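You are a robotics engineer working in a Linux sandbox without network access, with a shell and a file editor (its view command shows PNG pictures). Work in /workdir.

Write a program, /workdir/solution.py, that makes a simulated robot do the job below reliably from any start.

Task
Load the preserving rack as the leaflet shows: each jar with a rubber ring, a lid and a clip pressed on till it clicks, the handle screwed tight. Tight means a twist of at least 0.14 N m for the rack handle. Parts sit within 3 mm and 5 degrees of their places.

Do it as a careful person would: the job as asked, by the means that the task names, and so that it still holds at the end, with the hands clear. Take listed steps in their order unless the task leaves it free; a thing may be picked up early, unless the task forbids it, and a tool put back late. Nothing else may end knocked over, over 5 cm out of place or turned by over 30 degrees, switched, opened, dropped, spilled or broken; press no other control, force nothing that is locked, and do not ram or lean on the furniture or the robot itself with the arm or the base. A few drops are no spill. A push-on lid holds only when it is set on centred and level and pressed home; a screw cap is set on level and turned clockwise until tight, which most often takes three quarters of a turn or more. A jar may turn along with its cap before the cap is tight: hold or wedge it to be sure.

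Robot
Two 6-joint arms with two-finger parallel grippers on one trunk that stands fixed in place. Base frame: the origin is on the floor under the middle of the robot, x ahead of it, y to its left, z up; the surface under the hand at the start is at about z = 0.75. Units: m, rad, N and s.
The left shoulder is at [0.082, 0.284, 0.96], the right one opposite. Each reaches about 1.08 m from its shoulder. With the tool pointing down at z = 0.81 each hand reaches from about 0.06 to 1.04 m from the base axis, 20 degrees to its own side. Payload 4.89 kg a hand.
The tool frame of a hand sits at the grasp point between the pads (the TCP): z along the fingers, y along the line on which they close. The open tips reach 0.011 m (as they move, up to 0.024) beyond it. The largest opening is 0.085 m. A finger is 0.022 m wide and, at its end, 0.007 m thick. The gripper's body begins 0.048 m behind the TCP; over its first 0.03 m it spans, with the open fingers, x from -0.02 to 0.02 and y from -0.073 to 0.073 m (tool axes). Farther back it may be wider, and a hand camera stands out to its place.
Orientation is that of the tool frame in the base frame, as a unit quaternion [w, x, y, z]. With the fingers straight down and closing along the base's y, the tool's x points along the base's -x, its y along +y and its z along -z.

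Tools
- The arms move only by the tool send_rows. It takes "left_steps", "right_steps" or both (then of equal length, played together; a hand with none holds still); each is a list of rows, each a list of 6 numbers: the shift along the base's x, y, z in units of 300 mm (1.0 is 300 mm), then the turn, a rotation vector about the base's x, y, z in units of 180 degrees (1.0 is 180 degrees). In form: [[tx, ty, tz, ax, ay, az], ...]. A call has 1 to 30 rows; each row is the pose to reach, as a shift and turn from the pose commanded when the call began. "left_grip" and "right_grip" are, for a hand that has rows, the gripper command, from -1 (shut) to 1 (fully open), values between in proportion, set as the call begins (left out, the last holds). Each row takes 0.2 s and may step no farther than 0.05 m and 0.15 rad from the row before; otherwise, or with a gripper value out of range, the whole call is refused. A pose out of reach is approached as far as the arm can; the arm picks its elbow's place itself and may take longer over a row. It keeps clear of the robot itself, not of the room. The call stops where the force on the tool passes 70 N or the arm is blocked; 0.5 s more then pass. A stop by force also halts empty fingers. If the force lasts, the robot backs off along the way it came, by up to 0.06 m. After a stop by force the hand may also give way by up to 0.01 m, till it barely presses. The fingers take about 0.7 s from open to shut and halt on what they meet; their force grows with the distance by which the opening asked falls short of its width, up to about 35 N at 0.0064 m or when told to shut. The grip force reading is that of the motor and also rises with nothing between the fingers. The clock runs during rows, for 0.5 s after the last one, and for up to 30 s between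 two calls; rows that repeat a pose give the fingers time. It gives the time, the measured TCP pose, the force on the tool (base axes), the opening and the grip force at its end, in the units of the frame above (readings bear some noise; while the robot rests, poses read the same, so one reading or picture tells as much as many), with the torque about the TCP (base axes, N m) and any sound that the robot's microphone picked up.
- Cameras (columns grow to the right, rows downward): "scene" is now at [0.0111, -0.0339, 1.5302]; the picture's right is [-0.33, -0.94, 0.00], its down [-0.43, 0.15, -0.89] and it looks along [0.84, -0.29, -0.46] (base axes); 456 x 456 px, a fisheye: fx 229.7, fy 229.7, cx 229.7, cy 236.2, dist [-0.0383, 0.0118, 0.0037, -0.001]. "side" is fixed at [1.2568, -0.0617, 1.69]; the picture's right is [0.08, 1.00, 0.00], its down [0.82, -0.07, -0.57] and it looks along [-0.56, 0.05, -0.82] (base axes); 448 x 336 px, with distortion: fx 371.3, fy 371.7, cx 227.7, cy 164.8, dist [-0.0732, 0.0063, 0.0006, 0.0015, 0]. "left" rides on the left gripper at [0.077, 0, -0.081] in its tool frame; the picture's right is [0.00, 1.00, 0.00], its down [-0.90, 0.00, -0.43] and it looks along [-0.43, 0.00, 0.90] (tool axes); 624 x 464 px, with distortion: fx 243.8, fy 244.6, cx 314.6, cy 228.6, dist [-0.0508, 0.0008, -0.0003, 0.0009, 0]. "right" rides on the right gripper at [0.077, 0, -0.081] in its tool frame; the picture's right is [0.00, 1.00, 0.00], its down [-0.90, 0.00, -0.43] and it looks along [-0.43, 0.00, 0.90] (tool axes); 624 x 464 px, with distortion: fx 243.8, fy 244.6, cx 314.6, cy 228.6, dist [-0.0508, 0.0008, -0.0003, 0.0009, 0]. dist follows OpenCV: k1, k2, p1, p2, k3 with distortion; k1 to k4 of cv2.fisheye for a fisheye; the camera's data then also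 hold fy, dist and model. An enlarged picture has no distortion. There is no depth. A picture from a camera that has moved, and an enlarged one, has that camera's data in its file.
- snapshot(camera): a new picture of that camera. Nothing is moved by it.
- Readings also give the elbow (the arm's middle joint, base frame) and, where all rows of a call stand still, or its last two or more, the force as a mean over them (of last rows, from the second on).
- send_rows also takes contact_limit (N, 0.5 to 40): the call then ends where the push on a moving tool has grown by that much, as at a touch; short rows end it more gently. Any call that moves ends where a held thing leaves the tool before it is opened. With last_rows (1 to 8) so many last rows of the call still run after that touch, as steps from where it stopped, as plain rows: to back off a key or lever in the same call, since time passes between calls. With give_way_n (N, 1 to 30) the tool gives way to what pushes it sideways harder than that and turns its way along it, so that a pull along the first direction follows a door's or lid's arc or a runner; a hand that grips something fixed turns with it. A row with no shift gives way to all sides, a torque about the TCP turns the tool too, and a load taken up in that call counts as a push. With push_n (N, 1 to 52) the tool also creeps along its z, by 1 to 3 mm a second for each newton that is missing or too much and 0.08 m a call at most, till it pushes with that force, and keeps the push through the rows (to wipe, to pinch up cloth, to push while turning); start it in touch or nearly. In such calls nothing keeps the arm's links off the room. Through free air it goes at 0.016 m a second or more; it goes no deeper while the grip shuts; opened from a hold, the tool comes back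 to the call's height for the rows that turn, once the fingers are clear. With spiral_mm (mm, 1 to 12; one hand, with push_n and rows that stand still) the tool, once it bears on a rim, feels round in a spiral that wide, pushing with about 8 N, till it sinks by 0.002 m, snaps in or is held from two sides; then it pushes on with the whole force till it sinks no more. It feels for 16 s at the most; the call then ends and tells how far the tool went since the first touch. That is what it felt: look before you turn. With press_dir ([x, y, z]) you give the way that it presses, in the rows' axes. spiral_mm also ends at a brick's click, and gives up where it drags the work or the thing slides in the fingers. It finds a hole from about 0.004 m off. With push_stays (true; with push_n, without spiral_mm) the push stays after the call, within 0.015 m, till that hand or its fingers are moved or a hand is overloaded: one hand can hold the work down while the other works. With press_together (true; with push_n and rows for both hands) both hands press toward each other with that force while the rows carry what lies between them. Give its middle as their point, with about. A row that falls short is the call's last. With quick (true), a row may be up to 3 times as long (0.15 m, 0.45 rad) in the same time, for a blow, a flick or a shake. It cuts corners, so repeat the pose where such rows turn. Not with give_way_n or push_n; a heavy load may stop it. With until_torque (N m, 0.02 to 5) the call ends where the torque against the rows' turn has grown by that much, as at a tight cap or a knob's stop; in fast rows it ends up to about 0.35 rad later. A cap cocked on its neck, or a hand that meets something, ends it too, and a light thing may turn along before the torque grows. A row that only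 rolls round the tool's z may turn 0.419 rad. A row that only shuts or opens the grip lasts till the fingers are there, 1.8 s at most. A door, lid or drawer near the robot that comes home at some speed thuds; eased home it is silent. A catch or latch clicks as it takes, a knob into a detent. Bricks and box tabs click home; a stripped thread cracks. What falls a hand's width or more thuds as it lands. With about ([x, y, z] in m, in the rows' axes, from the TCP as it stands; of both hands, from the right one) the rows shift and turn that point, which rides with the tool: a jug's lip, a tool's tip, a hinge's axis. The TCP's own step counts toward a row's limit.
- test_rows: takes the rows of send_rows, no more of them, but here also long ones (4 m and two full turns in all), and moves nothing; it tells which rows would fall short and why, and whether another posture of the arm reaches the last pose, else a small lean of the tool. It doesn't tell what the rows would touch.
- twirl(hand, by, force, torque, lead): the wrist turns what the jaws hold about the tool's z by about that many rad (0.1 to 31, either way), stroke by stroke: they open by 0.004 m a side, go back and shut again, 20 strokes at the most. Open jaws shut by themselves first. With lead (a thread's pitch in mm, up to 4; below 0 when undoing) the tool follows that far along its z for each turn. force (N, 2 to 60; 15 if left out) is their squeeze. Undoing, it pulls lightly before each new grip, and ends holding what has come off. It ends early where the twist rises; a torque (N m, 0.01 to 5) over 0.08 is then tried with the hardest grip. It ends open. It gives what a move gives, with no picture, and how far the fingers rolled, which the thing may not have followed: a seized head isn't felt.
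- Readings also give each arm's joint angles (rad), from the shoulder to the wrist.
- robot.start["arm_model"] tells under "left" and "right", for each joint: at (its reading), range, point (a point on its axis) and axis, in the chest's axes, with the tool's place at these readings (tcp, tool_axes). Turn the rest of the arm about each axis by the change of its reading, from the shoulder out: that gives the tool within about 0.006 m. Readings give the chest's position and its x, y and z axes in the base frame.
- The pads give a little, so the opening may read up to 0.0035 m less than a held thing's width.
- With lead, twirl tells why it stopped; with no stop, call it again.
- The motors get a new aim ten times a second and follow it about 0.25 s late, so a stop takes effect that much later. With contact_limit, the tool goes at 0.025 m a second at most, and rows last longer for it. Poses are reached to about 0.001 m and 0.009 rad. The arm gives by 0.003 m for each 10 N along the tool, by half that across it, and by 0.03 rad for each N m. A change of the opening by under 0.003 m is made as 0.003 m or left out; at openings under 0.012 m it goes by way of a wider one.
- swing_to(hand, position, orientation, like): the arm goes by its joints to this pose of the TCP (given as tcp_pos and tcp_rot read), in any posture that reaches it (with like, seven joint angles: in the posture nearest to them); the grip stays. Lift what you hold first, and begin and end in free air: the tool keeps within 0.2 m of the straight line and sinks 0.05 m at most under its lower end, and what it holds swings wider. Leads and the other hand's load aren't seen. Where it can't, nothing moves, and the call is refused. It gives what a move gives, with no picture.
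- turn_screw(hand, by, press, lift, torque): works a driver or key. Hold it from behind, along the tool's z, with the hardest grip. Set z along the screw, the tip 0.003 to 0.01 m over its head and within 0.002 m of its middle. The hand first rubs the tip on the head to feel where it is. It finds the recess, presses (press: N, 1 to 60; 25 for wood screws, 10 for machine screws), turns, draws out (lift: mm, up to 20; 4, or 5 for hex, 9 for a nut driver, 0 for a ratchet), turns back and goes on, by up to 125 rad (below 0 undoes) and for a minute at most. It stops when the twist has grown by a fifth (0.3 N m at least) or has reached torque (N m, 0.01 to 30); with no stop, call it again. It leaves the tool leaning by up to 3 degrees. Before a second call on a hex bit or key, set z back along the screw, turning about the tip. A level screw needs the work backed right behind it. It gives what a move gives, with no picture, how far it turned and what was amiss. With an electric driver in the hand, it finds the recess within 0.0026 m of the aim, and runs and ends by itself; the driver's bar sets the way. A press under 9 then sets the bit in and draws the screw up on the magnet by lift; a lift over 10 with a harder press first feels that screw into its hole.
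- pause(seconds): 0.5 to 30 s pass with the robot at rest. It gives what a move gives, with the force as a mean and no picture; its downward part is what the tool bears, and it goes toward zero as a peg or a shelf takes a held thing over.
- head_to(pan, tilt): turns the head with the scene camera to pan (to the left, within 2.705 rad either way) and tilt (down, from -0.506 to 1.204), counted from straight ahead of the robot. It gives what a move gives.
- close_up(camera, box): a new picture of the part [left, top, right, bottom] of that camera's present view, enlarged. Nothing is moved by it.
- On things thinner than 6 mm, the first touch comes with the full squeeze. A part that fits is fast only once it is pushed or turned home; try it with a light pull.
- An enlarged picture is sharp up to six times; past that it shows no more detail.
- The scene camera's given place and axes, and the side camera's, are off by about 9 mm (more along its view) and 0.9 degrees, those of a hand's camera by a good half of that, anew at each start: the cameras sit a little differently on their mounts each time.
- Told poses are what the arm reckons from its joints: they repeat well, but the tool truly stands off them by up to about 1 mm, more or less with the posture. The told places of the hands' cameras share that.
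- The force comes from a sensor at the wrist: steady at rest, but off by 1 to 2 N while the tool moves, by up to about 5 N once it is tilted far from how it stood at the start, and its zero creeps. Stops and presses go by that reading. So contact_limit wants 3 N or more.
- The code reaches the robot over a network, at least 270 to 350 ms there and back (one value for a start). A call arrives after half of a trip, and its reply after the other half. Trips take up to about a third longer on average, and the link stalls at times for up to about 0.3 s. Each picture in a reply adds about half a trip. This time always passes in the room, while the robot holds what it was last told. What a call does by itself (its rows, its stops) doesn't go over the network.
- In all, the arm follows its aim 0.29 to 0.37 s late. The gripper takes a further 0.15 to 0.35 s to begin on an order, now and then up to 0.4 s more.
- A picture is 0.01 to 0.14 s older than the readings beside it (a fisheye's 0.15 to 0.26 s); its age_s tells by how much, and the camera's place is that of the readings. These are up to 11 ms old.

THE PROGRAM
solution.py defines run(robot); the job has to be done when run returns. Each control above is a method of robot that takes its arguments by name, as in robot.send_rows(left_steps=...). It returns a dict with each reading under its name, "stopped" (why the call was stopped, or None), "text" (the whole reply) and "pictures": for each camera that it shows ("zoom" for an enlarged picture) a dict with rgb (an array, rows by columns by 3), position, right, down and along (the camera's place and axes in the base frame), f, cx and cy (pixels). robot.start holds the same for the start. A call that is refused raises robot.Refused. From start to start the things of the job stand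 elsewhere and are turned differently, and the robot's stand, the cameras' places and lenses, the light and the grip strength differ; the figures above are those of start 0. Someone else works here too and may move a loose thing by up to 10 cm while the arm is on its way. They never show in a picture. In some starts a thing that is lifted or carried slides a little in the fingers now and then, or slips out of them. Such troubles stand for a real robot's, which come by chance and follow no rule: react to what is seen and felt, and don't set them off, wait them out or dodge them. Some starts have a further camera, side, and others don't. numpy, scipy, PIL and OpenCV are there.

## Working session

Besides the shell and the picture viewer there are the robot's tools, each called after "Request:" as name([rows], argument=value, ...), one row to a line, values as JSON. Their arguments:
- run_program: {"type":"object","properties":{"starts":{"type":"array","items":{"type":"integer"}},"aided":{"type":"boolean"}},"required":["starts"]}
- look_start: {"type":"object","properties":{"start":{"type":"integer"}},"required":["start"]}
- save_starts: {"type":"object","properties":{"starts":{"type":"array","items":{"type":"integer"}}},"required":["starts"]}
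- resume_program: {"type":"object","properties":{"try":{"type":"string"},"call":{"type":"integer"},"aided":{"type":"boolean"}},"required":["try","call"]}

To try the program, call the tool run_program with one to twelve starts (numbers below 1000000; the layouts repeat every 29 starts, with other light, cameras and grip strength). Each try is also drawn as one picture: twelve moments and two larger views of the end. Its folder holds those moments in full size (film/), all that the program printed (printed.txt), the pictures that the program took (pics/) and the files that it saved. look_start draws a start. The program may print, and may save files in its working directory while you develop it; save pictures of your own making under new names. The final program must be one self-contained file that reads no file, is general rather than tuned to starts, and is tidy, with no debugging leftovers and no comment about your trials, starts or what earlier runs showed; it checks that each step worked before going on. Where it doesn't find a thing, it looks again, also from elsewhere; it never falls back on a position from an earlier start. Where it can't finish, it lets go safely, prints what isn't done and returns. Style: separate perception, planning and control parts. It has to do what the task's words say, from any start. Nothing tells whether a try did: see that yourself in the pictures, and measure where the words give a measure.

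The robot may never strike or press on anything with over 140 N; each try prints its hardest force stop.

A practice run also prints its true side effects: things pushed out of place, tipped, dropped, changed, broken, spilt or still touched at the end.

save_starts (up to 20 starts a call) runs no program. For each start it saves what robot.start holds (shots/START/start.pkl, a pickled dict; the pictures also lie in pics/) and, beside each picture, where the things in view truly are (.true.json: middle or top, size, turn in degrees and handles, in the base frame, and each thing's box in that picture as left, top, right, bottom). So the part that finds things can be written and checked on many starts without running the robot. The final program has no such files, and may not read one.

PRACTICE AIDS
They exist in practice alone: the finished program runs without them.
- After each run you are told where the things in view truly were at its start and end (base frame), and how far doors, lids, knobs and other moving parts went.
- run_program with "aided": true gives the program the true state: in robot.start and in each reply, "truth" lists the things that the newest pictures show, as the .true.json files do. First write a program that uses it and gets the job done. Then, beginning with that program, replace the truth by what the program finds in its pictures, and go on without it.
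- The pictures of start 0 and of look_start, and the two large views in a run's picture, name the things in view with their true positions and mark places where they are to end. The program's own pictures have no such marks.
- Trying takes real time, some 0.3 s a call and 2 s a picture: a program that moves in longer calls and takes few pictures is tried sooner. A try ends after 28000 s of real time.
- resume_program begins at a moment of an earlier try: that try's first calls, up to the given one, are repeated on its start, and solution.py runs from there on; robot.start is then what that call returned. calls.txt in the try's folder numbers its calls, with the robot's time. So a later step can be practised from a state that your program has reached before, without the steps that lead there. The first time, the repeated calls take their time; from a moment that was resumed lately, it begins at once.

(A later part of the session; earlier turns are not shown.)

```bash
cd /workdir/dev; cat src/44_planner.py src/46_routes.py
```

```text
@dataclass(eq=False)
class Goal:
    """Where a thing may be put: in a place of the rack, or aside to be taken anew."""
    poses: np.ndarray
    costs: np.ndarray
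    place: Place = None


@dataclass(eq=False)
class Move:
    """Taking a thing with one arm and putting it somewhere."""
    arm: "Arm"
    thing: Thing
    grip: Grip
    tool: np.ndarray                # the pose in which it is taken
    goal: Goal
    cost: float


class Planner:
    """Chooses arms, grips and poses that are within reach and clear of everything."""

    def __init__(self, scene, arms):
        self.scene, self.arms = scene, arms
        self.whim = 0.0             # grows with setbacks, so that other ways get their turn
        self.random = np.random.default_rng(0)
        self.blocked = Solids()     # where something unseen was felt on the bench
        self.misses = []            # the moves that came to nothing since a thing was last taken

    def surroundings(self, without):
        bench = self.scene.bench
        return self.scene.solids(without) + bench.backdrop + bench.stands

    def goal_at(self, place):
        kind = place.kind
        seat = shifted(self.scene.seat(place), BEARING.get(kind, 0) * Z)
        foot = frame(kind.points[:, 2].min() * Z)
        poses, costs = [seat], [0]
        for lean, arm in itertools.product(LEANS[kind], self.arms):
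            axis = unit(np.cross(seat[:3, 3] - arm.kinematics.base, Z))
            poses.append(nudged(seat @ foot, 0 * Z, axis * lean * DEG) @ inverse(foot))
            costs.append(0.5 * lean)
        turns = spins(kind)
        poses = (np.array(poses)[:, None] @ turns).reshape(-1, 4, 4)
        return Goal(poses, np.repeat(costs, len(turns)), place)

    def goal_aside(self, thing):
        """On open level ground that both arms reach with ease.

        At best the thing is upright there; if it has to tilt, its top points to the robot."""
        bench, obstacles = self.scene.bench, self.surroundings([thing]) + self.blocked
        spots = grid(np.arange(0.48, 0.8, 0.02), np.arange(-0.4, 0.31, 0.02), [0])
        spots[:, 2] = bench.level(spots)
        room = np.minimum(obstacles.distance(spots + 0.01 * Z, 0.12),
                          obstacles.distance(spots + 0.07 * Z, 0.16) / 1.3)
        merit = (np.minimum(room, np.abs(bench.inside_board(spots)) * 1.6)
                 - 0.15 * norm(spots[:, :2] - (0.6, 0))
                 + self.whim * 0.005 * self.random.random(len(spots)))
        tilts = np.arange(-60, 61, 20) if thing.kind in (RING, LID) else np.array([-90, 0, 90])
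        poses = spins(JAR)[:, None] @ [turned(X * tilt * DEG) for tilt in tilts]
        poses[..., 2, 3] = -carry(poses[0], thing.kind.points)[..., 2].min(-1)
        costs = 4 + 14 * np.abs(tilts) / 90 + 2 * poses[..., 0, 2]
        return Goal(shifted(poses.reshape(-1, 4, 4), spots[merit.argmax()]), costs.ravel())

    def best_tool(self, arm, grip, tools, costs, entries, obstacles, ground, bound=np.inf):
        """The cheapest of these tool poses that is feasible and costs less than the bound.

        `entries` are the shifts from which the hand comes in straight. Returns cost and pose."""
        angles = arm.kinematics.angles(np.stack([tools, shifted(tools, entries)]))
        bend, spin = angles[..., 2].min(0), angles[0, :, 5]
        tilt = angle(tools[:, :3, 2], -Z)
        sight = angle(tools[:, :3, :3] @ CAMERA_MOUNT[:3, 2], -Z)
        turn = Rotation.from_matrix(tools[:, :3, :3] @ arm.pose[:3, :3].T).magnitude()
        costs = (costs + (tilt / (30 * DEG)) ** 2 + np.maximum(sight / (20 * DEG) - 1.5, 0) ** 2
                 + 4 * np.maximum(0.55 - bend, 0) + np.maximum(np.abs(spin) - 2.2, 0)
                 + 0.1 * np.abs(spin - arm.angles[5]) + 0.3 * np.minimum(turn / (12 * DEG), 1)
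                 + self.whim * self.random.random(len(tools)))
        feasible = (bend >= LEAST_BEND) & (np.abs(spin) < MOST_SPIN) & (tilt < 62 * DEG)
        points, best = hand_points(grip.width, grip.opening), None
        for index in np.flatnonzero(feasible)[np.argsort(costs[feasible])]:
            if costs[index] >= bound:
                break
            hand = carry(tools[index], points)
            sunk = 0.7 - ground.distance(hand, 0.7 * MM).min() / MM
            if sunk > 2.5:
                continue
            room = obstacles.distance(hand, 10 * MM).min()
            cost = costs[index] + 5 * (1 - room / (10 * MM)) ** 2 + 3 * sunk
            if room > 0.7 * MM and cost < bound:
                bound, best = cost, (cost, tools[index])
        return best

    def taking(self, arm, thing, grip, bound):
        """The best pose in which to take a thing with this grip.

        Where need be, the grip is shallower, or the hand leans toward the shoulder."""
        kind, bench, pose = thing.kind, self.scene.bench, thing.pose
        if kind.round:
            level = np.cross(Z, pose[:3, 2]) if thing.tilt > 5 * DEG else bench.origin[:3, 0]
            pose = pointing(thing.position, pose[:3, 2], level)
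        tools = pose @ spins(kind) @ grip.pose
        costs = np.full(len(tools), grip.cost, float)
        ground, obstacles = bench.ground, self.surroundings([thing])
        if kind is RING:
            ground = (ground + bench.stands).grown(-1.2 * MM)
            obstacles = self.scene.solids([thing]) + bench.backdrop
            costs += 3 * np.abs(tools[:, :3, 1] @ bench.origin[:3, 0])
        else:
            backs = np.array([0, 1.5, 3, 4.5])
            tools = np.concatenate([tools @ frame(-back * MM * Z) for back in backs])
            costs = (costs + 0.15 * backs[:, None] ** 2).ravel()
        if norm(thing.position - arm.kinematics.base) > 0.85:
            tips = frame(fingertip(grip.width) * Z)
            axis, leans = unit(np.cross(thing.position - arm.kinematics.base, Z)), np.arange(4) * 5
            leant = np.tile(tools @ tips, (len(leans), 1, 1, 1))
            for poses, lean in zip(leant, leans):
                poses[:, :3, :3] = turned(axis * lean * DEG)[:3, :3] @ poses[:, :3, :3]
            tools, costs = leant.reshape(-1, 4, 4) @ inverse(tips), (costs + leans[:, None]).ravel()
        eyes = (tools @ frame(-STANDOFF * Z) @ CAMERA_MOUNT)[:, :3, 3]
        costs += 4 * self.scene.solids([thing]).near(thing.position, 0.1).hide(eyes, thing.position)
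        for miss in self.misses:
            if miss.grip.width == grip.width:
                costs += 3.5 * (norm(tools[:, :3, 3] - miss.tool[:3, 3]) < 0.04)
        entries = -ENTRY[kind] * tools[:, :3, 2]
        return self.best_tool(arm, grip, tools, costs, entries, obstacles, ground, bound)

    def putting(self, arm, thing, grip, goal, bound=np.inf):
        """The best pose in which to let go of a thing that is held with this grip."""
        if goal.place and not grip.firm:
            return None
        obstacles = self.surroundings([thing, *(goal.place.stack if goal.place else [])])
        ground = self.scene.bench.ground
        if thing is arm.thing or thing.kind is RING:
            ground = ground.grown(-5 * MM)
        return self.best_tool(arm, grip, goal.poses @ grip.pose, goal.costs, ENTRY[thing.kind] * Z,
                              obstacles, ground, bound)

    def next_move(self, things, place):
        """The best first move toward bringing one of these things to the place.

        What has come to lie on the rack is in the way, and goes first. Putting a thing aside
        leaves it still to be put in its place."""
        home, best, bound = self.goal_at(place), None, np.inf
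        ways = list(itertools.product(self.arms, GRIPS[place.kind]))
        puts = [self.putting(arm, things[0], grip, home) for arm, grip in ways]
        rest = min((put[0] for put in puts if put), default=0)
        for thing in things:
            for goal, (arm, grip) in itertools.product((home, self.goal_aside(thing)), ways):
                extra = norm(thing.position - arm.pose[:3, 3]) - thing.score
                extra += rest * (goal is not home)
                extra -= 50 * (self.scene.bench.outside_rack(thing.position) < 0)
                if goal.costs.min() + extra >= bound or goal.place and not grip.firm:
                    continue
                take = self.taking(arm, thing, grip, bound - extra - goal.costs.min())
                put = take and self.putting(arm, thing, grip, goal, bound - extra - take[0])
                if put:
                    bound = extra + take[0] + put[0]
                    best = Move(arm, thing, grip, take[1], goal, bound)
        return best

    def squaring(self, thing, place):
        """The move that shuts the fingers round a jar, along the line on which a part is off."""
        seat, best, bound = self.scene.seat(place)[:3, 3], None, np.inf
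        off = unit((thing.position - seat + 0.01 * thing.pose[:3, 2]) * (1, 1, 0))
        jar = seat + (SEAT_HEIGHT[JAR] - SEAT_HEIGHT[place.kind]) * Z
        obstacles = self.surroundings([thing, *place.stack])
        for arm, grip in itertools.product(self.arms, SQUEEZES):
            tools = shifted(spins(JAR) @ grip.pose, jar)
            costs = 5 * norm(np.cross(tools[:, :3, 1], off)) + norm(jar - arm.pose[:3, 3])
            found = self.best_tool(arm, grip, tools, costs, ENTRY[JAR] * Z, obstacles, Solids(), bound)
            if found:
                bound, best = found[0], Move(arm, thing, grip, found[1], None, found[0])
        return best


CLEARANCE = 12 * MM     # between what the hand carries and what it passes over
TALLEST = 0.14          # of the things on the bench


class Relief:
    """How high things reach, on a grid seen from above; each is made wider by a margin."""

    CELL = 5 * MM
    CORNER, SHAPE = np.array([0.1, -0.9]), np.array([240, 360])

    def __init__(self, bench, points, margin, headroom):
        heights = np.zeros(self.SHAPE, np.float32)
        np.maximum.at(heights, self.cells(points), points[:, 2])
        width = 2 * round(margin / self.CELL) + 1
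        self.heights = cv2.dilate(heights, cv2.getStructuringElement(cv2.MORPH_ELLIPSE, (width,) * 2))
        self.bench, self.headroom = bench, headroom

    def cells(self, points):
        index = np.rint((points[..., :2] - self.CORNER) / self.CELL).astype(int)
        return tuple(np.moveaxis(np.clip(index, 0, self.SHAPE - 1), -1, 0))

    def height(self, points):
        return np.maximum(self.heights[self.cells(points)], self.bench.level(points) + self.headroom)

    def lift(self, poses, body):
        """How far each tool pose has to be raised for these points on the hand to be clear."""
        points = carry(np.array(poses), body)
        return (self.height(points) - points[..., 2]).max(-1)


def reached(arm, poses):
    """The poses, with the hand leant where they would be out of its reach."""
    lever = arm.held_points()[:, 2].max(initial=0)
    return [arm.kinematics.within_reach(pose, lever) for pose in poses]


def line(arm, pose, direction, distances):
    return reached(arm, [shifted(pose, direction * distance) for distance in distances])


def lengths(points):
    """How far each point is from the first one, along the chain of them."""
    return np.r_[0, np.cumsum(norm(np.diff(points, axis=0)))]


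def detour(arm, poses, relief):
    """The poses, swung onto the way on which the held thing is lowest and least over the rack."""
    bench, base = relief.bench, arm.kinematics.base * (1, 1, 0)
    spots = grid(np.arange(0.4, 1.06, 0.02), np.arange(-0.7, 0.55, 0.02), [0])
    tolls = (1 + (relief.height(spots) - bench.table_top) / 0.03
             + 8 * (bench.outside_rack(spots) < 0.02)
             + 20 * (norm(spots - base) > 0.95) + 20 * (spots[:, 0] < 0.45))
    held = (poses @ inverse(arm.grip.pose))[:, :3, 3] * (1, 1, 0)
    tree = KDTree(spots)
    first, last = tree.query(held[[0, -1]])[1]
    steps = tree.sparse_distance_matrix(tree, 0.046, output_type="coo_matrix").multiply(tolls)
    onward, chain = dijkstra(steps, indices=last, return_predecessors=True)[1], [first]
    while chain[-1] != last:
        chain.append(onward[chain[-1]])
    way = np.array([held[0], *spots[chain[1:-1]], held[-1]])
    way[1:-1] = (way[:-2] + 2 * way[1:-1] + way[2:]) / 4
    even = np.linspace(0, lengths(way)[-1], len(poses))
    way = np.column_stack([np.interp(even, lengths(way), values) for values in way.T])
    result = []
    for pose, old, new in zip(poses, held, way):
        swing = Z * np.arcsin(np.cross(unit(old - base), unit(new - base))[2])
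        result.append(frame(new, swing) @ shifted(pose, -old))
    return np.array(result)


def route(arm, target, scene):
    """The way to a pose, in legs: each is its poses, and whether the hand has to be wary there.

    An empty hand goes over everything. A held thing is carried low, and warily wherever it
    would meet something that had been moved a little."""
    ends = reached(arm, [arm.pose, target])
    poses = arm.kinematics.chain(np.linspace(*arm.kinematics.angles(np.array(ends)), 80))[0]
    bench = scene.bench
    if bench is None:
        return [(list(poses), False)]
    body = np.r_[gripper_solids(arm.opening).surface(12 * MM), WRIST_AND_CAMERA.surface(20 * MM),
                 arm.held_points()[::3]]
    movable = (scene.solids([arm.thing]) + bench.stands).surface(5 * MM)
    everything = np.r_[movable, bench.backdrop.grown(-6 * MM).surface(15 * MM)]
    relief = Relief(bench, everything, 15 * MM, 8 * MM if arm.thing else TALLEST)
    if arm.thing:
        poses = detour(arm, poses, Relief(bench, everything, 45 * MM, 0))
    heights, way, across = poses[:, 2, 3], lengths(poses[:, :2, 3]), poses
    for _ in range(2):
        needed = np.array(across)[:, 2, 3] + relief.lift(across, body) + CLEARANCE
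        if arm.thing:
            needed[[0, -1]] = np.maximum(needed, heights)[[0, -1]]
            lifts = (needed - 1.5 * np.maximum(np.abs(way - way[:, None]) - 0.02, 0)).max(1) - heights
        else:
            lifts = np.maximum(needed.max() - heights, 0)
        across = reached(arm, shifted(poses, lifts[:, None] * Z))
    path = [*line(arm, ends[0], Z, np.linspace(0, lifts[0], 8)), *across,
            *line(arm, ends[1], Z, np.linspace(lifts[-1], 0, 8))]
    wary = Relief(bench, movable, 0.11, 0).lift(path, body) > 0
    cuts = np.flatnonzero(np.diff(wary)) + 1
    return [(path[start:end], wary[start]) for start, end in zip([0, *cuts], [*cuts, None])]
```

```bash
cd /workdir/dev; cat src/60_job.py
```

```text
# ======================================================================================
# The task
# ======================================================================================
PARKING = {"left": pointing((0.42, 0.5, 0.98), -Z, -X),
           "right": pointing((0.42, -0.6, 0.98), -Z, -X)}
# For each look over the bench: the arm, where its camera is, which way it faces, its zone of y.
LOOKOUTS = (("right", (0.72, -0.02, 1.23), -Y, (-0.29, 0.08)),
            ("right", (0.72, -0.34, 1.23), -Y, (-1.0, -0.25)),
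            ("left", (0.72, 0.11, 1.23), Y, (0.04, 1.0)))
SIDESTEPS = (0, 0, 0), (-0.11, 0.02, 0), (0.06, -0.02, -0.03)
RING_BITE = 4 * MM      # how far the fingertips go past a ring's underside, if they can
TIGHT = 0.2             # N m, with a margin over what is asked
MOST_SETBACKS = 9       # for one part
MOST_STEPS = 24
MOST_SQUEEZES = 4


class Job:
    """Brings the parts to their places in the leaflet's order."""

    def __init__(self, robot):
        self.arms = {side: Arm(robot, side) for side in PARKING}
        self.busy = self.arms["right"]      # the arm that isn't parked
        self.scene = Scene()
        self.planner = Planner(self.scene, list(self.arms.values()))
        self.lost = []                      # the things lost from sight since the last search
        self.searches = 0                   # since a search last found all that it was for

    def do(self):
        for arm in self.arms.values():
            self.calibrate(arm)
        for _ in SIDESTEPS:
            with contextlib.suppress(Setback):
                self.search((JAR, HANDLE) if self.scene.things else PARTS)
        while place := self.next_place():
            try:
                self.advance(place)
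            except Setback as setback:
                print(f"{place.name}: {setback}")
                place.setbacks += 1
                self.recover()

    def next_place(self):
        """The next empty place. Among its like, one at which a part lies already goes first."""
        places = [place for place in self.scene.places if place.ready
                  and place.steps < MOST_STEPS and place.setbacks < MOST_SETBACKS]
        return max((place for place in places if place.kind is places[0].kind),
                   key=lambda place: bool(self.scene.lying_at(place)), default=None)

    def advance(self, place):
        """Takes one step toward filling the place."""
        scene, kind = self.scene, place.kind
        place.steps += 1
        self.planner.whim = 0.5 * max(place.setbacks - 1, 0)
        if self.lost or not scene.loose(kind):
            wanted = [kind] + [thing.kind for thing in self.lost]
            self.search([part for part in PARTS if part in wanted or not scene.things])
            if not scene.loose(kind):
                raise Setback(f"no {kind.name} is in sight")
        elif (lying := scene.lying_at(place)) and place.squeezes < MOST_SQUEEZES:
            self.settle(lying, place)
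        else:
            move = self.aim([lying] if lying else scene.loose(kind), place)
            self.take(move)
            self.put(move.arm, move.goal)

    def finish(self):
        for arm in self.arms.values():
            with contextlib.suppress(Setback):
                self.park(arm)
        missing = [place.name for place in self.scene.places if not place.thing]
        print("Not done: " + ", ".join(missing) if missing else "The rack is loaded.")

    # ---- getting about

    def travel(self, arm, pose, opening=None):
        for path, wary in route(arm, pose, self.scene):
            arm.follow(path, 0.7 if arm.thing else 1.0, opening, wary)

    def park(self, arm):
        if not arm.is_near(PARKING[arm.side], 0.02, np.pi):
            self.travel(arm, PARKING[arm.side])

    def bring(self, arm, pose, opening=None):
        """Takes one hand to a pose, with the other one out of the way."""
        for other in self.arms.values():
            if other is not arm:
                self.park(other)
        self.busy = arm
        if arm.is_near(pose, 0.012, 12 * DEG):
            arm.follow([pose], 0.5, opening)
        else:
            self.travel(arm, pose, opening)

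    def feel_way(self, arm, tool, away, slack, beyond):
        """Comes in along a line till it touches or is a little beyond the pose, and eases off.

        A touch that comes too early is tried again. Returns how far short of the pose it ends."""
        short = (arm.pose[:3, 3] - tool[:3, 3]) @ away
        for _ in range(5):
            distances = np.r_[np.arange(short, 9 * MM, -6 * MM)[1:],
                              np.linspace(min(short, 7 * MM), -beyond, 7)]
            if arm.feel_along(line(arm, tool, away, distances)):
                arm.ease_off(away)
            before, short = short, (arm.pose[:3, 3] - tool[:3, 3]) @ away
            if short < slack or before - short < 2.5 * MM:
                break
        return short

    def back_away(self, arm, away, length):
        arm.follow(line(arm, arm.pose, away, np.linspace(0, length, 9)[1:]), 0.35)

    # ---- looking

    def calibrate(self, arm):
        for turn in (0, 40, -40, 80):
            pose = nudged(PARKING[arm.side], 0 * Z, Z * turn * DEG)
            with contextlib.suppress(Setback):
                self.travel(arm, pose, WIDEST)
                if arm.camera.calibrate():
                    return

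    def look_out(self, arm, eye, facing):
        """Takes the hand's camera to this point, with the fingers down."""
        tool = pointing(eye, -Z, -facing) @ frame(-CAMERA_MOUNT[:3, 3])
        self.bring(arm, arm.kinematics.within_reach(tool), None if arm.thing else WIDEST)

    def watch_rack(self, arm):
        """Rises and looks whether the board is still where it was."""
        self.back_away(arm, Z, max(1.0 - arm.pose[2, 3], 0))
        x, y, _ = self.scene.rack.position
        self.look_out(arm, (x - 0.07, y, 1.15), X)
        arm.camera.watch_rack(self.scene)

    def forget(self, thing):
        self.scene.things.remove(thing)
        self.scene.phantoms.append(thing)
        self.lost.append(thing)

    def search(self, kinds):
        """Looks for missing things: where they were last seen, then all over the bench.

        Each further search is more thorough and made from a little elsewhere."""
        scene, lookouts = self.scene, []
        while self.lost:
            x, y = np.clip(self.lost.pop().position[:2], (0.55, -0.5), (0.95, 0.35))
            lookouts.append(("left" if y > 0 else "right", (x - 0.07, y, 1.15), X, (-1, 1)))
        sidestep = SIDESTEPS[self.searches % len(SIDESTEPS)]
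        lookouts += [(side, np.add(eye, sidestep), *rest) for side, eye, *rest in LOOKOUTS]
        thorough, self.searches = bool(scene.things) or self.searches > 0, self.searches + 1
        for side, eye, facing, zone in lookouts:
            if any(map(scene.misses, kinds)):
                self.look_out(self.arms[side], eye, facing)
                self.busy.camera.survey(scene, kinds, zone, thorough)
        if any(map(scene.misses, kinds)):
            scene.phantoms.clear()
        else:
            self.searches = 0

    def aim(self, things, place):
        """Chooses one of the things, goes to look at it closely and settles how to take it."""
        for looks in range(4):
            move = self.planner.next_move(things, place)
            if move is None:
                for thing in things:
                    self.forget(thing)
                raise Setback(f"the fingers can't get at a {place.kind.name}")
            if looks == 3 or looks and move.arm.is_near(self.standoff(move), 0.02, 25 * DEG):
                return move
            self.bring(move.arm, self.standoff(move), max(move.grip.opening, 0.07))
            if not move.arm.camera.find_again(move.thing, self.scene):
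                self.forget(move.thing)
                raise Setback(f"the {place.kind.name} is no longer where it was")
            things = [move.thing]

    # ---- handling

    @staticmethod
    def standoff(move):
        return line(move.arm, move.tool, -move.tool[:3, 2], [STANDOFF])[0]

    def come_in(self, move, beyond=0.0):
        """Brings the open fingers round the thing; returns how far short of the pose they are."""
        arm, kind, away = move.arm, move.thing.kind, -move.tool[:3, 2]
        self.bring(arm, self.standoff(move), move.grip.opening)
        arm.set_opening(move.grip.opening)
        short = self.feel_way(arm, move.tool, away, 4 * MM, beyond)
        if short > 4 * MM:
            self.back_away(arm, away, STANDOFF - short)
            raise Setback(f"the fingers met something on the way to the {kind.name}")
        return short

    def reach_round_wall(self, move):
        """Gets the fingertips as far down a ring's thin wall as they go.

        Where they meet a rail, they draw the ring off it a little and go down beside it."""
        arm, ring, away = move.arm, move.thing, -move.tool[:3, 2]
        if self.come_in(move, RING_BITE) < -RING_BITE / 2:
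            return
        if self.scene.bench.stands.distance(ring.position) < 4 * MM and ring.tilt < 5 * DEG:
            outward = 7 * MM * unit((move.tool[:3, 3] - ring.position) * (1, 1, 0))
            arm.send([shifted(arm.pose, outward * share) for share in (0.3, 0.7, 1, 1)])
            ring.pose = shifted(ring.pose, outward)
            if self.feel_way(arm, shifted(move.tool, outward), away, 4 * MM, RING_BITE) < -RING_BITE / 2:
                return
        arm.press(TOUCH, np.zeros((4, 3)))

    def take(self, move):
        arm, thing, grip = move.arm, move.thing, move.grip
        self.planner.misses.append(move)
        if thing.kind is RING and grip.firm:
            self.reach_round_wall(move)
        else:
            self.come_in(move)
        free = True
        if thing.kind is HANDLE and grip.firm and self.scene.bench.outside_rack(thing.position) < -0.09:
            free = arm.unscrew(grip.width, 2 * TIGHT)
            thing.pose = arm.pose @ inverse(grip.pose)
        if not (free and arm.take_hold(thing, grip)):
            arm.let_go(max(grip.opening, min(arm.opening + 8 * MM, WIDEST)))
            self.back_away(arm, -move.tool[:3, 2], STANDOFF)
            raise Setback(f"the fingers did not get hold of the {thing.kind.name}")
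        self.back_away(arm, Z, 15 * MM)
        self.planner.misses.clear()

    def line_up(self, arm, goal):
        """Carries the held thing over its goal, measures both, and returns the pose to go to."""
        for looks in range(5):
            found = self.planner.putting(arm, arm.thing, arm.grip, goal)
            if found is None:
                raise Setback(f"the {arm.thing.kind.name} can't be put there as it is held")
            hover = line(arm, found[1], Z, [HOVER[arm.thing.kind]])[0]
            settled = looks == 4 or looks and arm.is_near(hover, 6 * MM, 7 * DEG)
            self.bring(arm, hover)
            if settled:
                return found[1]
            if arm.camera.find_held(arm.thing):
                arm.grip = replace(arm.grip, pose=inverse(arm.thing.pose) @ arm.pose)
            if goal.place:
                if not arm.camera.find_landmark(goal.place, self.scene) and looks == 0:
                    self.watch_rack(arm)
                goal = self.planner.goal_at(goal.place)

    def lower_aside(self, arm, goal):
        tool = self.line_up(arm, goal)
        if self.feel_way(arm, tool, Z, 5 * MM, 12 * MM) > 15 * MM:
            self.planner.blocked += cylinder(0.03, -0.1, 0).at(frame(arm.thing.position))
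            self.back_away(arm, Z, 0.03)
            raise Setback(f"something is in the way where the {arm.thing.kind.name} was to go")

    def lower_home(self, arm, goal):
        """Sets the held part down in its place, lightly."""
        kind, slack = arm.thing.kind, SLACK[arm.thing.kind]
        for _ in range(3):
            tool = self.line_up(arm, goal)
            short = self.feel_way(arm, tool, Z, slack, 7 * MM)
            on_rim = kind in SPIRAL and slack < short < ENTRY[kind] + 3 * MM
            if on_rim and arm.feel_round(SPIRAL[kind]):
                if kind is not HANDLE:      # whose top belongs over the stud wherever its foot was
                    tool = shifted(tool, (arm.pose[:3, 3] - tool[:3, 3]) * (1, 1, 0))
                short = self.feel_way(arm, tool, Z, slack, 7 * MM)
            if -5 * MM < short < slack:
                return
            self.back_away(arm, Z, HOVER[kind] - (arm.pose[2, 3] - tool[2, 3]))
            if short < 0:
                raise Setback(f"there is nothing under the {kind.name}")
        raise Setback(f"the {kind.name} does not go down")

    def put(self, arm, goal):
        thing, opening, place, tight = arm.thing, arm.grip.opening, goal.place, True
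        if place:
            self.lower_home(arm, goal)
        else:
            self.lower_aside(arm, goal)
        if place and place.kind is CLIP:
            if not arm.press_till_click():
                self.back_away(arm, Z, HOVER[CLIP])
                raise Setback("it did not click")
            place.thing = thing
        elif place and place.kind is HANDLE:
            tight = arm.screw_till_tight(TIGHT)
        arm.let_go(opening)
        self.back_away(arm, -arm.pose[:3, 2], STANDOFF)
        if not tight:
            raise Setback("it did not get tight")
        if place and place.kind is not CLIP:
            self.check(arm, thing, place)

    def settle(self, thing, place):
        """Centres a part that has come to lie at its place, if it needs that, and checks it."""
        place.squeezes += 1
        move = self.planner.squaring(thing, place)
        if move is None:
            raise Setback(f"the fingers can't get round the {thing.kind.name}")
        if self.scene.sits_well(thing, place):
            self.bring(move.arm, self.standoff(move), WIDEST)
        else:
            self.come_in(move)
            move.arm.squeeze(move.grip)
            self.back_away(move.arm, -move.tool[:3, 2], STANDOFF)
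        self.check(move.arm, thing, place)

    def check(self, arm, thing, place):
        """Looks at a part that was put in its place, and counts it in only if it sits well."""
        arm.set_opening(WIDEST)
        place.thing, found = None, arm.camera.find_seated(place, self.scene)
        if found is None:
            self.forget(thing)
            raise Setback("it is not to be seen in its place")
        thing.pose, thing.score = found.pose, found.score
        if not self.scene.sits_well(thing, place):
            raise Setback("it does not sit well")
        place.thing, place.checked_from = thing, (arm, arm.pose)

    # ---- after a setback

    def recover(self):
        """Makes sure of the rack and of what is in it, and leaves the hand empty."""
        arm, bench = self.busy, self.scene.bench
        if bench is None:
            return
        at_rack = arm.thing and bench.outside_rack(arm.thing.position) < 0.04
        for step in (self.watch_rack, self.put_aside, self.put_aside, self.put_aside):
            if arm.thing and not arm.holds(arm.grip.width):
                self.give_up(arm)
            with contextlib.suppress(Setback):
                step(arm)
        if arm.thing:
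            self.give_up(arm)
        if at_rack:
            self.review()

    def put_aside(self, arm):
        if arm.thing:
            self.put(arm, self.planner.goal_aside(arm.thing))

    def give_up(self, arm):
        """Opens the hand, and takes note that its thing will have to be looked for."""
        self.forget(arm.thing)
        with contextlib.suppress(Setback):
            arm.let_go(arm.grip.opening)

    def review(self):
        """Checks again the parts in the rack that may have been knocked out of place."""
        for place in self.scene.uncovered():
            if place.checked_from and place.kind is not JAR:
                arm, pose = place.checked_from
                try:
                    self.bring(arm, arm.kinematics.within_reach(pose), WIDEST)
                    self.check(arm, place.thing, place)
                except Setback as setback:
                    print(f"{place.name}: {setback}")


def run(robot):
    job = Job(robot)
    job.do()
    job.finish()
```

```bash
cd /workdir/dev; cat src/50_arm.py src/34_scene.py
```

```text
# ======================================================================================
# Control
# ======================================================================================
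WIDEST = 0.085
GIVE = 0.3 * MM         # how far the arm gives for each newton along the tool
TOUCH = 4               # N, when feeling for something
BUMP = 7                # N, when nothing should be there


def strides(start, end):
    """How many rows it takes from one pose to the other at full pace."""
    shift, turn = difference(start, end)
    return max(norm(shift) / 0.04, norm(turn) / 0.115)


class Arm:
    """One arm with its gripper, as of its last reply, and what it holds."""

    def __init__(self, robot, side):
        self.robot, self.side, self.reply = robot, side, robot.start
        shoulder = np.add(robot.start["arm_model"][side]["point"][0], robot.start["chest position"])
        self.kinematics = Kinematics(shoulder)
        self.camera = Camera(robot, self)
        self.thing, self.grip = None, None
        self.free_force = self.force    # what the wrist read when it last touched nothing
        self.clicked = False            # whether a click was heard since then

    @property
    def pose(self):
        quaternion = np.roll(self.reply[f"{self.side}_tcp_rot"], -1)
        return frame(self.reply[f"{self.side}_tcp_pos"], Rotation.from_quat(quaternion).as_rotvec())

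    @property
    def angles(self):
        return self.kinematics.angles(self.pose)

    @property
    def opening(self):
        return float(self.reply[f"{self.side}_gripper_width"])

    @property
    def force(self):
        return np.array(self.reply[f"{self.side}_wrist_force"], float)

    def held_points(self):
        """Points on the thing in the hand, in tool axes."""
        if self.thing is None:
            return np.zeros((0, 3))
        return carry(inverse(self.grip.pose), self.thing.kind.points)

    def holds(self, width):
        return abs(self.opening - width) < min(0.4 * width, 6 * MM)

    def is_near(self, pose, distance, turn):
        shift, rotation = difference(self.pose, pose)
        return norm(shift) < distance and norm(rotation) < turn

    def send(self, poses, opening=None, **options):
        """One call with a row for each pose; returns why it was stopped, if it was."""
        here = self.pose
        rows = [np.r_[shift / 0.3, turn / np.pi].tolist()
                for shift, turn in (difference(here, pose) for pose in poses)]
        if opening is not None:
            options[f"{self.side}_grip"] = float(np.clip(2 * opening / WIDEST - 1, -1, 1))
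        try:
            self.reply = self.robot.send_rows(**{f"{self.side}_steps": rows}, **options)
        except self.robot.Refused as refusal:
            raise Setback(f"a move was refused: {refusal}") from refusal
        self.clicked |= any(line.startswith("heard") and ("snap" in line or "click" in line)
                            for line in self.reply["text"].splitlines())
        if self.thing:
            self.thing.pose = self.pose @ inverse(self.grip.pose)
            if opening is None and not self.holds(self.grip.width):
                raise Setback(f"the {self.thing.kind.name} slipped out of the fingers")
        return self.reply["stopped"]

    def follow(self, path, pace=1.0, opening=None, wary=False):
        """Goes along a path through free air and comes to rest at its end.

        A wary hand goes slowly. If it meets something, it backs off and tries once more."""
        path = [self.pose, *path]
        marks = np.r_[0, np.cumsum([strides(*pair) / pace for pair in zip(path, path[1:])])]
        even = np.linspace(0, marks[-1], int(marks[-1]) + 2)
        poses = [between(path[int(share)], path[int(np.ceil(share))], share % 1)
                 for share in np.interp(even, marks, np.arange(len(path)))]
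        done, tries, options = 0, 1 + wary, {"contact_limit": BUMP} if wary else {}
        while done < len(poses) - 1:
            rows = list(itertools.takewhile(lambda pose: self.is_near(pose, 1, 2),
                                            poses[done + 1:done + 29]))
            stopped = self.send(rows + rows[-1:], opening, **options)
            if not stopped and self.is_near(rows[-1], 0.015, 6 * DEG):
                done += len(rows)
                continue
            done = max(np.argmin([strides(self.pose, pose) for pose in poses]) - 1, 0)
            self.send([between(self.pose, poses[done], share / 3) for share in (1, 2, 3, 3)])
            tries -= 1
            if tries == 0:
                raise Setback(f"the {self.side} arm was stopped on its way")
        self.free_force, self.clicked = self.force, False

    def feel_along(self, poses):
        """Goes through these poses till it touches something; tells whether it did.

        The wrist reads less truly when it is tilted."""
        limit = TOUCH + 3 * norm(self.pose[:2, 2])
        return bool(self.send(poses, contact_limit=limit)) or norm(self.force - self.free_force) > limit

    def ease_off(self, away):
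        """Backs off in this direction till the hand barely presses."""
        for _ in range(4):
            push = (self.force - self.free_force) @ away
            if push < 2:
                return
            self.send([shifted(self.pose, away * (push - 1) * GIVE * 0.85)] * 2)

    def set_opening(self, opening):
        for _ in range(3):
            if abs(self.opening - opening) < 1.5 * MM:
                return
            self.send([self.pose], opening)
        if abs(self.opening - opening) > 3.5 * MM:
            raise Setback(f"the {self.side} fingers don't open")

    def take_hold(self, thing, grip):
        """Shuts the fingers on a thing; tells whether it is between them.

        The pads turn a thing that lies askew between them."""
        self.send([self.pose], 0)
        self.send([self.pose] * 2)
        if not self.holds(grip.width):
            return False
        found = inverse(thing.pose) @ self.pose
        found = min(spins(thing.kind, 1) @ found, key=lambda pose: norm(difference(pose, grip.pose)[1]))
        askew = np.cross(found[:3, 1], grip.pose[:3, 1])
        self.thing, self.grip = thing, replace(grip, pose=nudged(found, 0 * Z, askew))
        return True

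    def let_go(self, opening):
        self.thing, self.grip = None, None
        self.set_opening(opening)

    def squeeze(self, grip):
        """Shuts the fingers lightly on what is between them, and opens them again."""
        self.send([self.pose], grip.width - 1 * MM)
        self.send([self.pose] * 2)
        self.set_opening(grip.opening)

    def press(self, force, shifts):
        """Presses down with this force while it goes through these shifts."""
        self.send([shifted(self.pose, shift) for shift in shifts], push_n=force, press_dir=[0, 0, -1])

    def feel_round(self, pitch):
        """Slides the held thing on a rim in a spiral; tells whether it has sunk in."""
        turns = np.sqrt(4 * np.pi * np.arange(np.pi * (4.5 * MM / pitch) ** 2))
        spiral = (pitch * turns / (2 * np.pi) * [np.cos(turns), np.sin(turns), 0 * turns]).T
        rim, count = self.pose[2, 3], round(3 * MM / pitch)
        for done in range(0, len(spiral) - 1, count):
            self.press(3, spiral[done + 1:][:count] - spiral[done])
            sideways = (self.force - self.free_force) * (1, 1, 0)
            if norm(sideways) > TOUCH or rim - self.pose[2, 3] > 1.2 * MM:
                self.ease_off(unit(sideways))
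                self.press(4, np.zeros((8, 3)))
            if sunk := rim - self.pose[2, 3] > 3.5 * MM:
                break
        self.ease_off(Z)
        return sunk

    def press_till_click(self):
        """Presses down harder and harder, then eases off; tells whether a click was heard."""
        for force in (15, 24, 32, 41, 50):
            if not self.clicked:
                self.press(force, np.zeros((7, 3)))
        self.ease_off(Z)
        return self.clicked

    def screw_till_tight(self, torque):
        """Turns what is between the fingers clockwise; tells whether it took this torque."""
        self.thing, self.grip = None, None
        for _ in range(5):
            self.reply = self.robot.twirl(hand=self.side, by=14, force=30, torque=torque, lead=1.25)
            if "torque asked for" in self.reply["text"]:
                return True
            if " nothing" in (self.reply["stopped"] or ""):
                break
        return False

    def unscrew(self, width, torque):
        """Turns what is between the fingers back; tells whether it has come off."""
        for _ in range(4):
            self.reply = self.robot.twirl(hand=self.side, by=-14, force=30, torque=torque, lead=-1.25)
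            if self.holds(width):
                return True
        return False


# How high above the rack's plate the middle of each part is in its place.
SEAT_HEIGHT = {JAR: 42 * MM, RING: 76.5 * MM, LID: 84.5 * MM, CLIP: 86.5 * MM, HANDLE: 126.5 * MM}


@dataclass(eq=False)
class Place:
    """Where one part belongs, as the leaflet shows."""
    name: str
    kind: Kind
    offset: np.ndarray              # from the middle of the rack, in its axes
    below: list                     # the places under it, from the bottom up
    thing: Thing = None
    checked_from: tuple = None      # the arm that last saw the part in this place, and its pose
    steps: int = 0
    setbacks: int = 0
    squeezes: int = 0

    @property
    def ready(self):
        return self.thing is None and all(under.thing for under in self.below)

    @property
    def stack(self):
        return [under.thing for under in self.below]


class Scene:
    """What is known of the bench and the things on it."""

    def __init__(self):
        self.rack, self.bench, self.things = None, None, []
        self.phantoms = []          # things that weren't there, or of no use, when it came to it
        self.places = []
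        for kind, (number, well) in itertools.product((JAR, RING, LID, CLIP), enumerate(WELLS)):
            self.places.append(Place(f"{kind.name} {number + 1}", kind, well,
                                     self.places[number::len(WELLS)]))
        self.places.append(Place("handle", HANDLE, 0 * Z, []))

    def loose(self, kind):
        placed = [place.thing for place in self.places]
        return [thing for thing in self.things if thing.kind is kind and thing not in placed]

    def uncovered(self):
        """The filled places that have nothing on them yet."""
        filled = [place for place in self.places if place.thing]
        return [place for place in filled if not any(place in upper.below for upper in filled)]

    def misses(self, kind):
        """Whether fewer things of this kind are known than there are places for them."""
        return (sum(thing.kind is kind for thing in self.things)
                < sum(place.kind is kind for place in self.places))

    def is_new(self, thing, former=None):
        """Whether a sighting is neither of a known thing nor one that has misled twice."""
        def count(others):
            return sum(other.kind is thing.kind and norm(other.position - thing.position) < 0.012
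                       for other in others if other is not former)
        return count(self.things) == 0 and count(self.phantoms) < 2

    def add(self, thing):
        """Takes note of a thing, and of the stand that it is on before the work has begun."""
        self.things.append(thing)
        if thing.kind in STANDS and not any(place.thing for place in self.places):
            self.bench.add_stand(thing)

    def slide(self, change, with_board):
        """Takes note that the rack, or the whole board, was moved with all that is on it."""
        bench = self.bench
        for thing in [*self.things, self.rack]:
            if (bench.outside_rack(thing.position) < 0
                    or with_board and bench.inside_board(thing.position) > 0):
                thing.pose = change @ thing.pose
        for place in self.places:
            if place.checked_from:
                place.checked_from = place.checked_from[0], change @ place.checked_from[1]
        if with_board:
            bench.origin, bench.stands = change @ bench.origin, bench.stands.at(change)

    def solids(self, without=()):
        return union(thing.solids for thing in [self.rack, *self.things] if thing not in without)

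    def clutter(self, point, without=()):
        """Whatever stands on the bench near this point."""
        return (self.solids(without) + self.bench.stands).near(point, 0.12)

    def landmark(self, place):
        """The thing on which a part is centred when it goes to this place."""
        return place.stack[2 if place.kind is CLIP else 0] if place.below else self.rack

    def seat(self, place):
        """The pose of the part in this place. The clips' bridges run along the rack's y."""
        pose = self.rack.pose @ frame(place.offset + SEAT_HEIGHT[place.kind] * Z, Z * 90 * DEG)
        if place.below:
            pose[:2, 3] = self.landmark(place).position[:2]
        return pose

    def sits_well(self, thing, place):
        shift, turn = difference(self.seat(place), thing.pose)
        askew = 0 if thing.kind.round else abs(np.sin(turn[2]))
        if thing.kind is HANDLE:
            shift[:2] /= 3          # it is judged at its top, far from where the thread holds it
        return norm(shift) < 3 * MM and max(thing.tilt, askew) < 5 * DEG

    def lying_at(self, place):
        """The loose part that has come to lie at this place, all but right, or None."""
        for thing in self.loose(place.kind):
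            shift = thing.position - self.seat(place)[:3, 3]
            if place.kind is JAR and self.sits_well(thing, place):
                return thing
            if place.kind in (RING, LID) and thing.tilt < 30 * DEG:
                if norm(shift[:2]) < 14 * MM and abs(shift[2]) < 20 * MM:
                    return thing
        return None


class Camera:
    """The camera of one hand, and what can be found out with it."""

    FINGER_BOXES = (140, 200, 490, 460), (150, 240, 290, 344), (340, 240, 480, 344)
    OVERVIEW_BOX = (110, 0, 510, 300)
    MOST_LETDOWNS = 4               # fruitless close looks for one kind from one lookout

    def __init__(self, robot, arm):
        self.robot, self.arm = robot, arm
        lens = robot.start["pictures"][arm.side]
        self.focal, self.bend = lens["f"], lens["dist"][0]
        self.centre = np.array([lens["cx"], lens["cy"]])
        self.size = np.array(lens["rgb"].shape[1::-1])
        self.mount, self.white = CAMERA_MOUNT, np.log(np.full(3, 210))

    def enlarge(self, limits):
        reply = self.robot.close_up(camera=self.arm.side, box=[int(limit) for limit in limits])
        return reply["pictures"]["zoom"]

    def view(self, limits):
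        return View(self.enlarge(limits), self.mount, gripper_solids(self.arm.opening + 1 * MM))

    def look(self, point, radius):
        """An enlarged view of what lies within this radius of the point."""
        local = carry(inverse(self.arm.pose @ self.mount), point[None])[0]
        flat = local[:2] / local[2]
        middle = self.centre + self.focal * flat * (1 + self.bend * flat @ flat)
        half = self.focal * radius * norm(local) / local[2] ** 2 / self.size[1]
        half = np.clip(half, 1 / 12, 0.5) * self.size
        middle = np.clip(middle, half, self.size - half)
        return self.view([*(middle - half), *(middle + half)])

    def calibrate(self):
        """Learns the camera's true mount from the open fingers; tells whether that worked."""
        mount, score = calibrate([View(self.enlarge(limits)) for limits in self.FINGER_BOXES])
        if score > 0.68:
            self.mount = mount
        return score > 0.68

    def survey(self, scene, kinds, zone, thorough):
        """Adds to the scene the missing things of these kinds that lie between two limits of y.

        A thorough survey follows fainter signs, and also looks on the rack."""
        overview, close_ups = self.view(self.OVERVIEW_BOX), []
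        scene.rack = scene.rack or find_rack(overview, frame(RACK_TOP * Z))
        if scene.rack is None:
            return
        bench = scene.bench = scene.bench or Bench(scene.rack)
        white = bench.white(overview)
        self.white = self.white if white is None else white
        if thorough:
            self.look_at_seats(scene, kinds, overview)
        for kind in filter(scene.misses, kinds):
            letdowns = 0
            for spot in self.leads(scene, kind, overview, zone, thorough):
                same = union(thing.solids for thing in scene.things if thing.kind is kind)
                if same.grown(8 * MM).hide(spot[None], overview.eye):
                    continue
                around = spot + circle(kind.radius + 0.01, 0, 8)[:, :3]
                view = next((view for view in close_ups if view.shows(around).all()), None)
                if view is None:
                    view = self.look(spot, max(kind.radius, 0.07))
                    close_ups.append(view)
                thing = locate(kind, view, spot, 0.028, bench, scene.clutter(spot))
                if self.is_real(thing, view, scene):
                    scene.add(thing)
                else:
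                    letdowns += 1
                if letdowns == self.MOST_LETDOWNS or not scene.misses(kind):
                    break

    def leads(self, scene, kind, overview, zone, thorough):
        """The spots that are worth a closer look, the most promising first."""
        bench, known = scene.bench, overview.behind(scene.solids())
        if thorough:
            alike = (RING, HANDLE) if kind in (RING, HANDLE) else (kind,)
            hidden = union(thing.solids for thing in scene.things if thing.kind in alike)
        else:
            hidden = scene.solids() + (bench.stands if kind is CLIP else Solids())
        spots = [spot for spot in candidates(kind, overview.behind(hidden), self.white, bench)
                 if zone[0] < spot[1] < zone[1]]
        scores = np.array([glimpse(kind, known, spot, bench, thorough) for spot in spots])
        least = LEAST_GLIMPSE[kind] * ((0 if kind in (RING, LID) else 0.65) if thorough else 1)
        return [spots[index] for index in np.argsort(-scores) if scores[index] > least]

    def look_at_seats(self, scene, kinds, overview):
        """Adds the missing parts that have come to lie at an empty place."""
        for place in scene.places:
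            kind = place.kind
            if not (place.ready and kind in kinds and scene.misses(kind)) or kind is CLIP:
                continue
            if rate(kind, scene.seat(place), overview, 1.5 * MM) > 0.5 * LEAST_GLIMPSE[kind]:
                thing = self.find_seated(place, scene)
                if thing and scene.is_new(thing):
                    scene.add(thing)

    def watch_rack(self, scene):
        """Finds the rack anew, in case that it has been moved, alone or with the board."""
        load = union(place.thing.solids for place in scene.places if place.thing)
        view = self.view(self.OVERVIEW_BOX)
        if self.arm.thing:
            view = view.behind(self.arm.thing.solids)
        found = find_rack(view, scene.rack.pose, load)
        if found and norm(carry(found.pose, WELLS) - carry(scene.rack.pose, WELLS)).max() > 4 * MM:
            change, board = found.pose @ inverse(scene.rack.pose), scene.bench.origin
            moved, stayed = (refine(BOARD, pose, view, LEVEL_WAYS * (1, 1, 1, 0, 0, 0.1))
                             for pose in (change @ board, board))
            scene.slide(change, moved.score > stayed.score)

    def is_real(self, thing, view, scene, former=None):
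        """Whether a match is good, has the right colour and isn't in the room of another thing."""
        if thing is None or thing.score < LEAST_SCORE[thing.kind]:
            return False
        points = carry(thing.pose, thing.kind.points * 0.9)
        taken = scene.solids([scene.rack, former]).distance(points) < -3 * MM
        return (taken.mean() < 0.1 and scene.is_new(thing, former)
                and has_colour(thing, view, self.white))

    def find_again(self, thing, scene):
        """Measures a loose thing from close by; tells whether it is still about there."""
        kind, clutter = thing.kind, scene.clutter(thing.position, [thing])
        view = self.look(carry(thing.pose, kind.points).mean(0), min(kind.radius, 0.06) + 0.025)
        found = locate(kind, view, thing.position, 0.02, scene.bench, clutter)
        if found is None or found.score < LEAST_SCORE[kind] + 0.25:
            found = best_of([found] + [refine_freely(kind, guess.pose, view.behind(clutter))
                                       for guess in (thing, found) if guess])
        if not self.is_real(found, view, scene, thing):
            return False
        thing.pose, thing.score = found.pose, found.score
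        return True

    def find_held(self, thing):
        """Measures how a thing sits in the fingers; tells whether it was seen there."""
        kind, (x, y, z) = thing.kind, self.arm.pose[:3, :3].T
        view = self.look(carry(thing.pose, kind.points).mean(0), min(kind.radius + 0.012, 0.06))
        slide = freedom([x * 1.5 * MM, y * 0.7 * MM, z * 1.5 * MM],
                        [y * 3 * DEG, x * 1.5 * DEG, z * 1.5 * DEG])
        found = refine(kind, thing.pose, view, slide)
        if found.score < LEAST_SCORE[kind] + 0.15:
            bite = fingertip(self.arm.opening) - self.arm.held_points()[:, 2].min()
            guesses = [nudged(thing.pose, z * depth, y * turn * DEG)
                       for depth in np.arange(0, bite, 6 * MM) for turn in range(-40, 41, 8)]
            for guess in scan(kind, guesses, view, 0.012)[:4]:
                other = refine(kind, guess.pose, view, slide)
                other.score -= 0.04 + 0.2 * norm(difference(thing.pose, other.pose)[1])
                found = best_of([found, other])
        if found.score < 0.8 * LEAST_SCORE[kind]:
            return False
        thing.pose = found.pose
        return True

    def find_landmark(self, place, scene):
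        """Measures anew the thing on which a part is to be centred."""
        mark = scene.landmark(place)
        if mark is scene.rack:
            view = self.look(carry(mark.pose, place.offset[None] / 2)[0], 0.085)
        else:
            view = self.look(scene.seat(place)[:3, 3], 0.045)
        view = view.behind(scene.solids([mark, scene.rack, *place.stack]))
        ways = freedom([X * 1.5 * MM, Y * 1.5 * MM], [] if mark.kind.round else [Z * 0.5 * DEG])
        found = best_of(refine(mark.kind, guess.pose, view, ways)
                        for guess in [mark, *scan(mark.kind, [mark.pose], view, 6 * MM)])
        if found.score < LEAST_SCORE[mark.kind] * (0.5 if mark is scene.rack else 1):
            return False
        mark.pose = found.pose
        return True

    def find_seated(self, place, scene):
        """The part as it lies at this place, or None."""
        kind, seat = place.kind, scene.seat(place)
        view = self.look(seat[:3, 3], min(kind.radius, 0.06) + 0.015)
        found = refine(kind, seat, view, LEVEL_WAYS[:2 if kind.round else 3] * 0.75)
        for rise in (0, 7):
            found = best_of([found, refine_freely(kind, shifted(seat, Z * rise * MM), view)])
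        if found.score < LEAST_SCORE[kind] or not has_colour(found, view, self.white):
            return None
        return found
```

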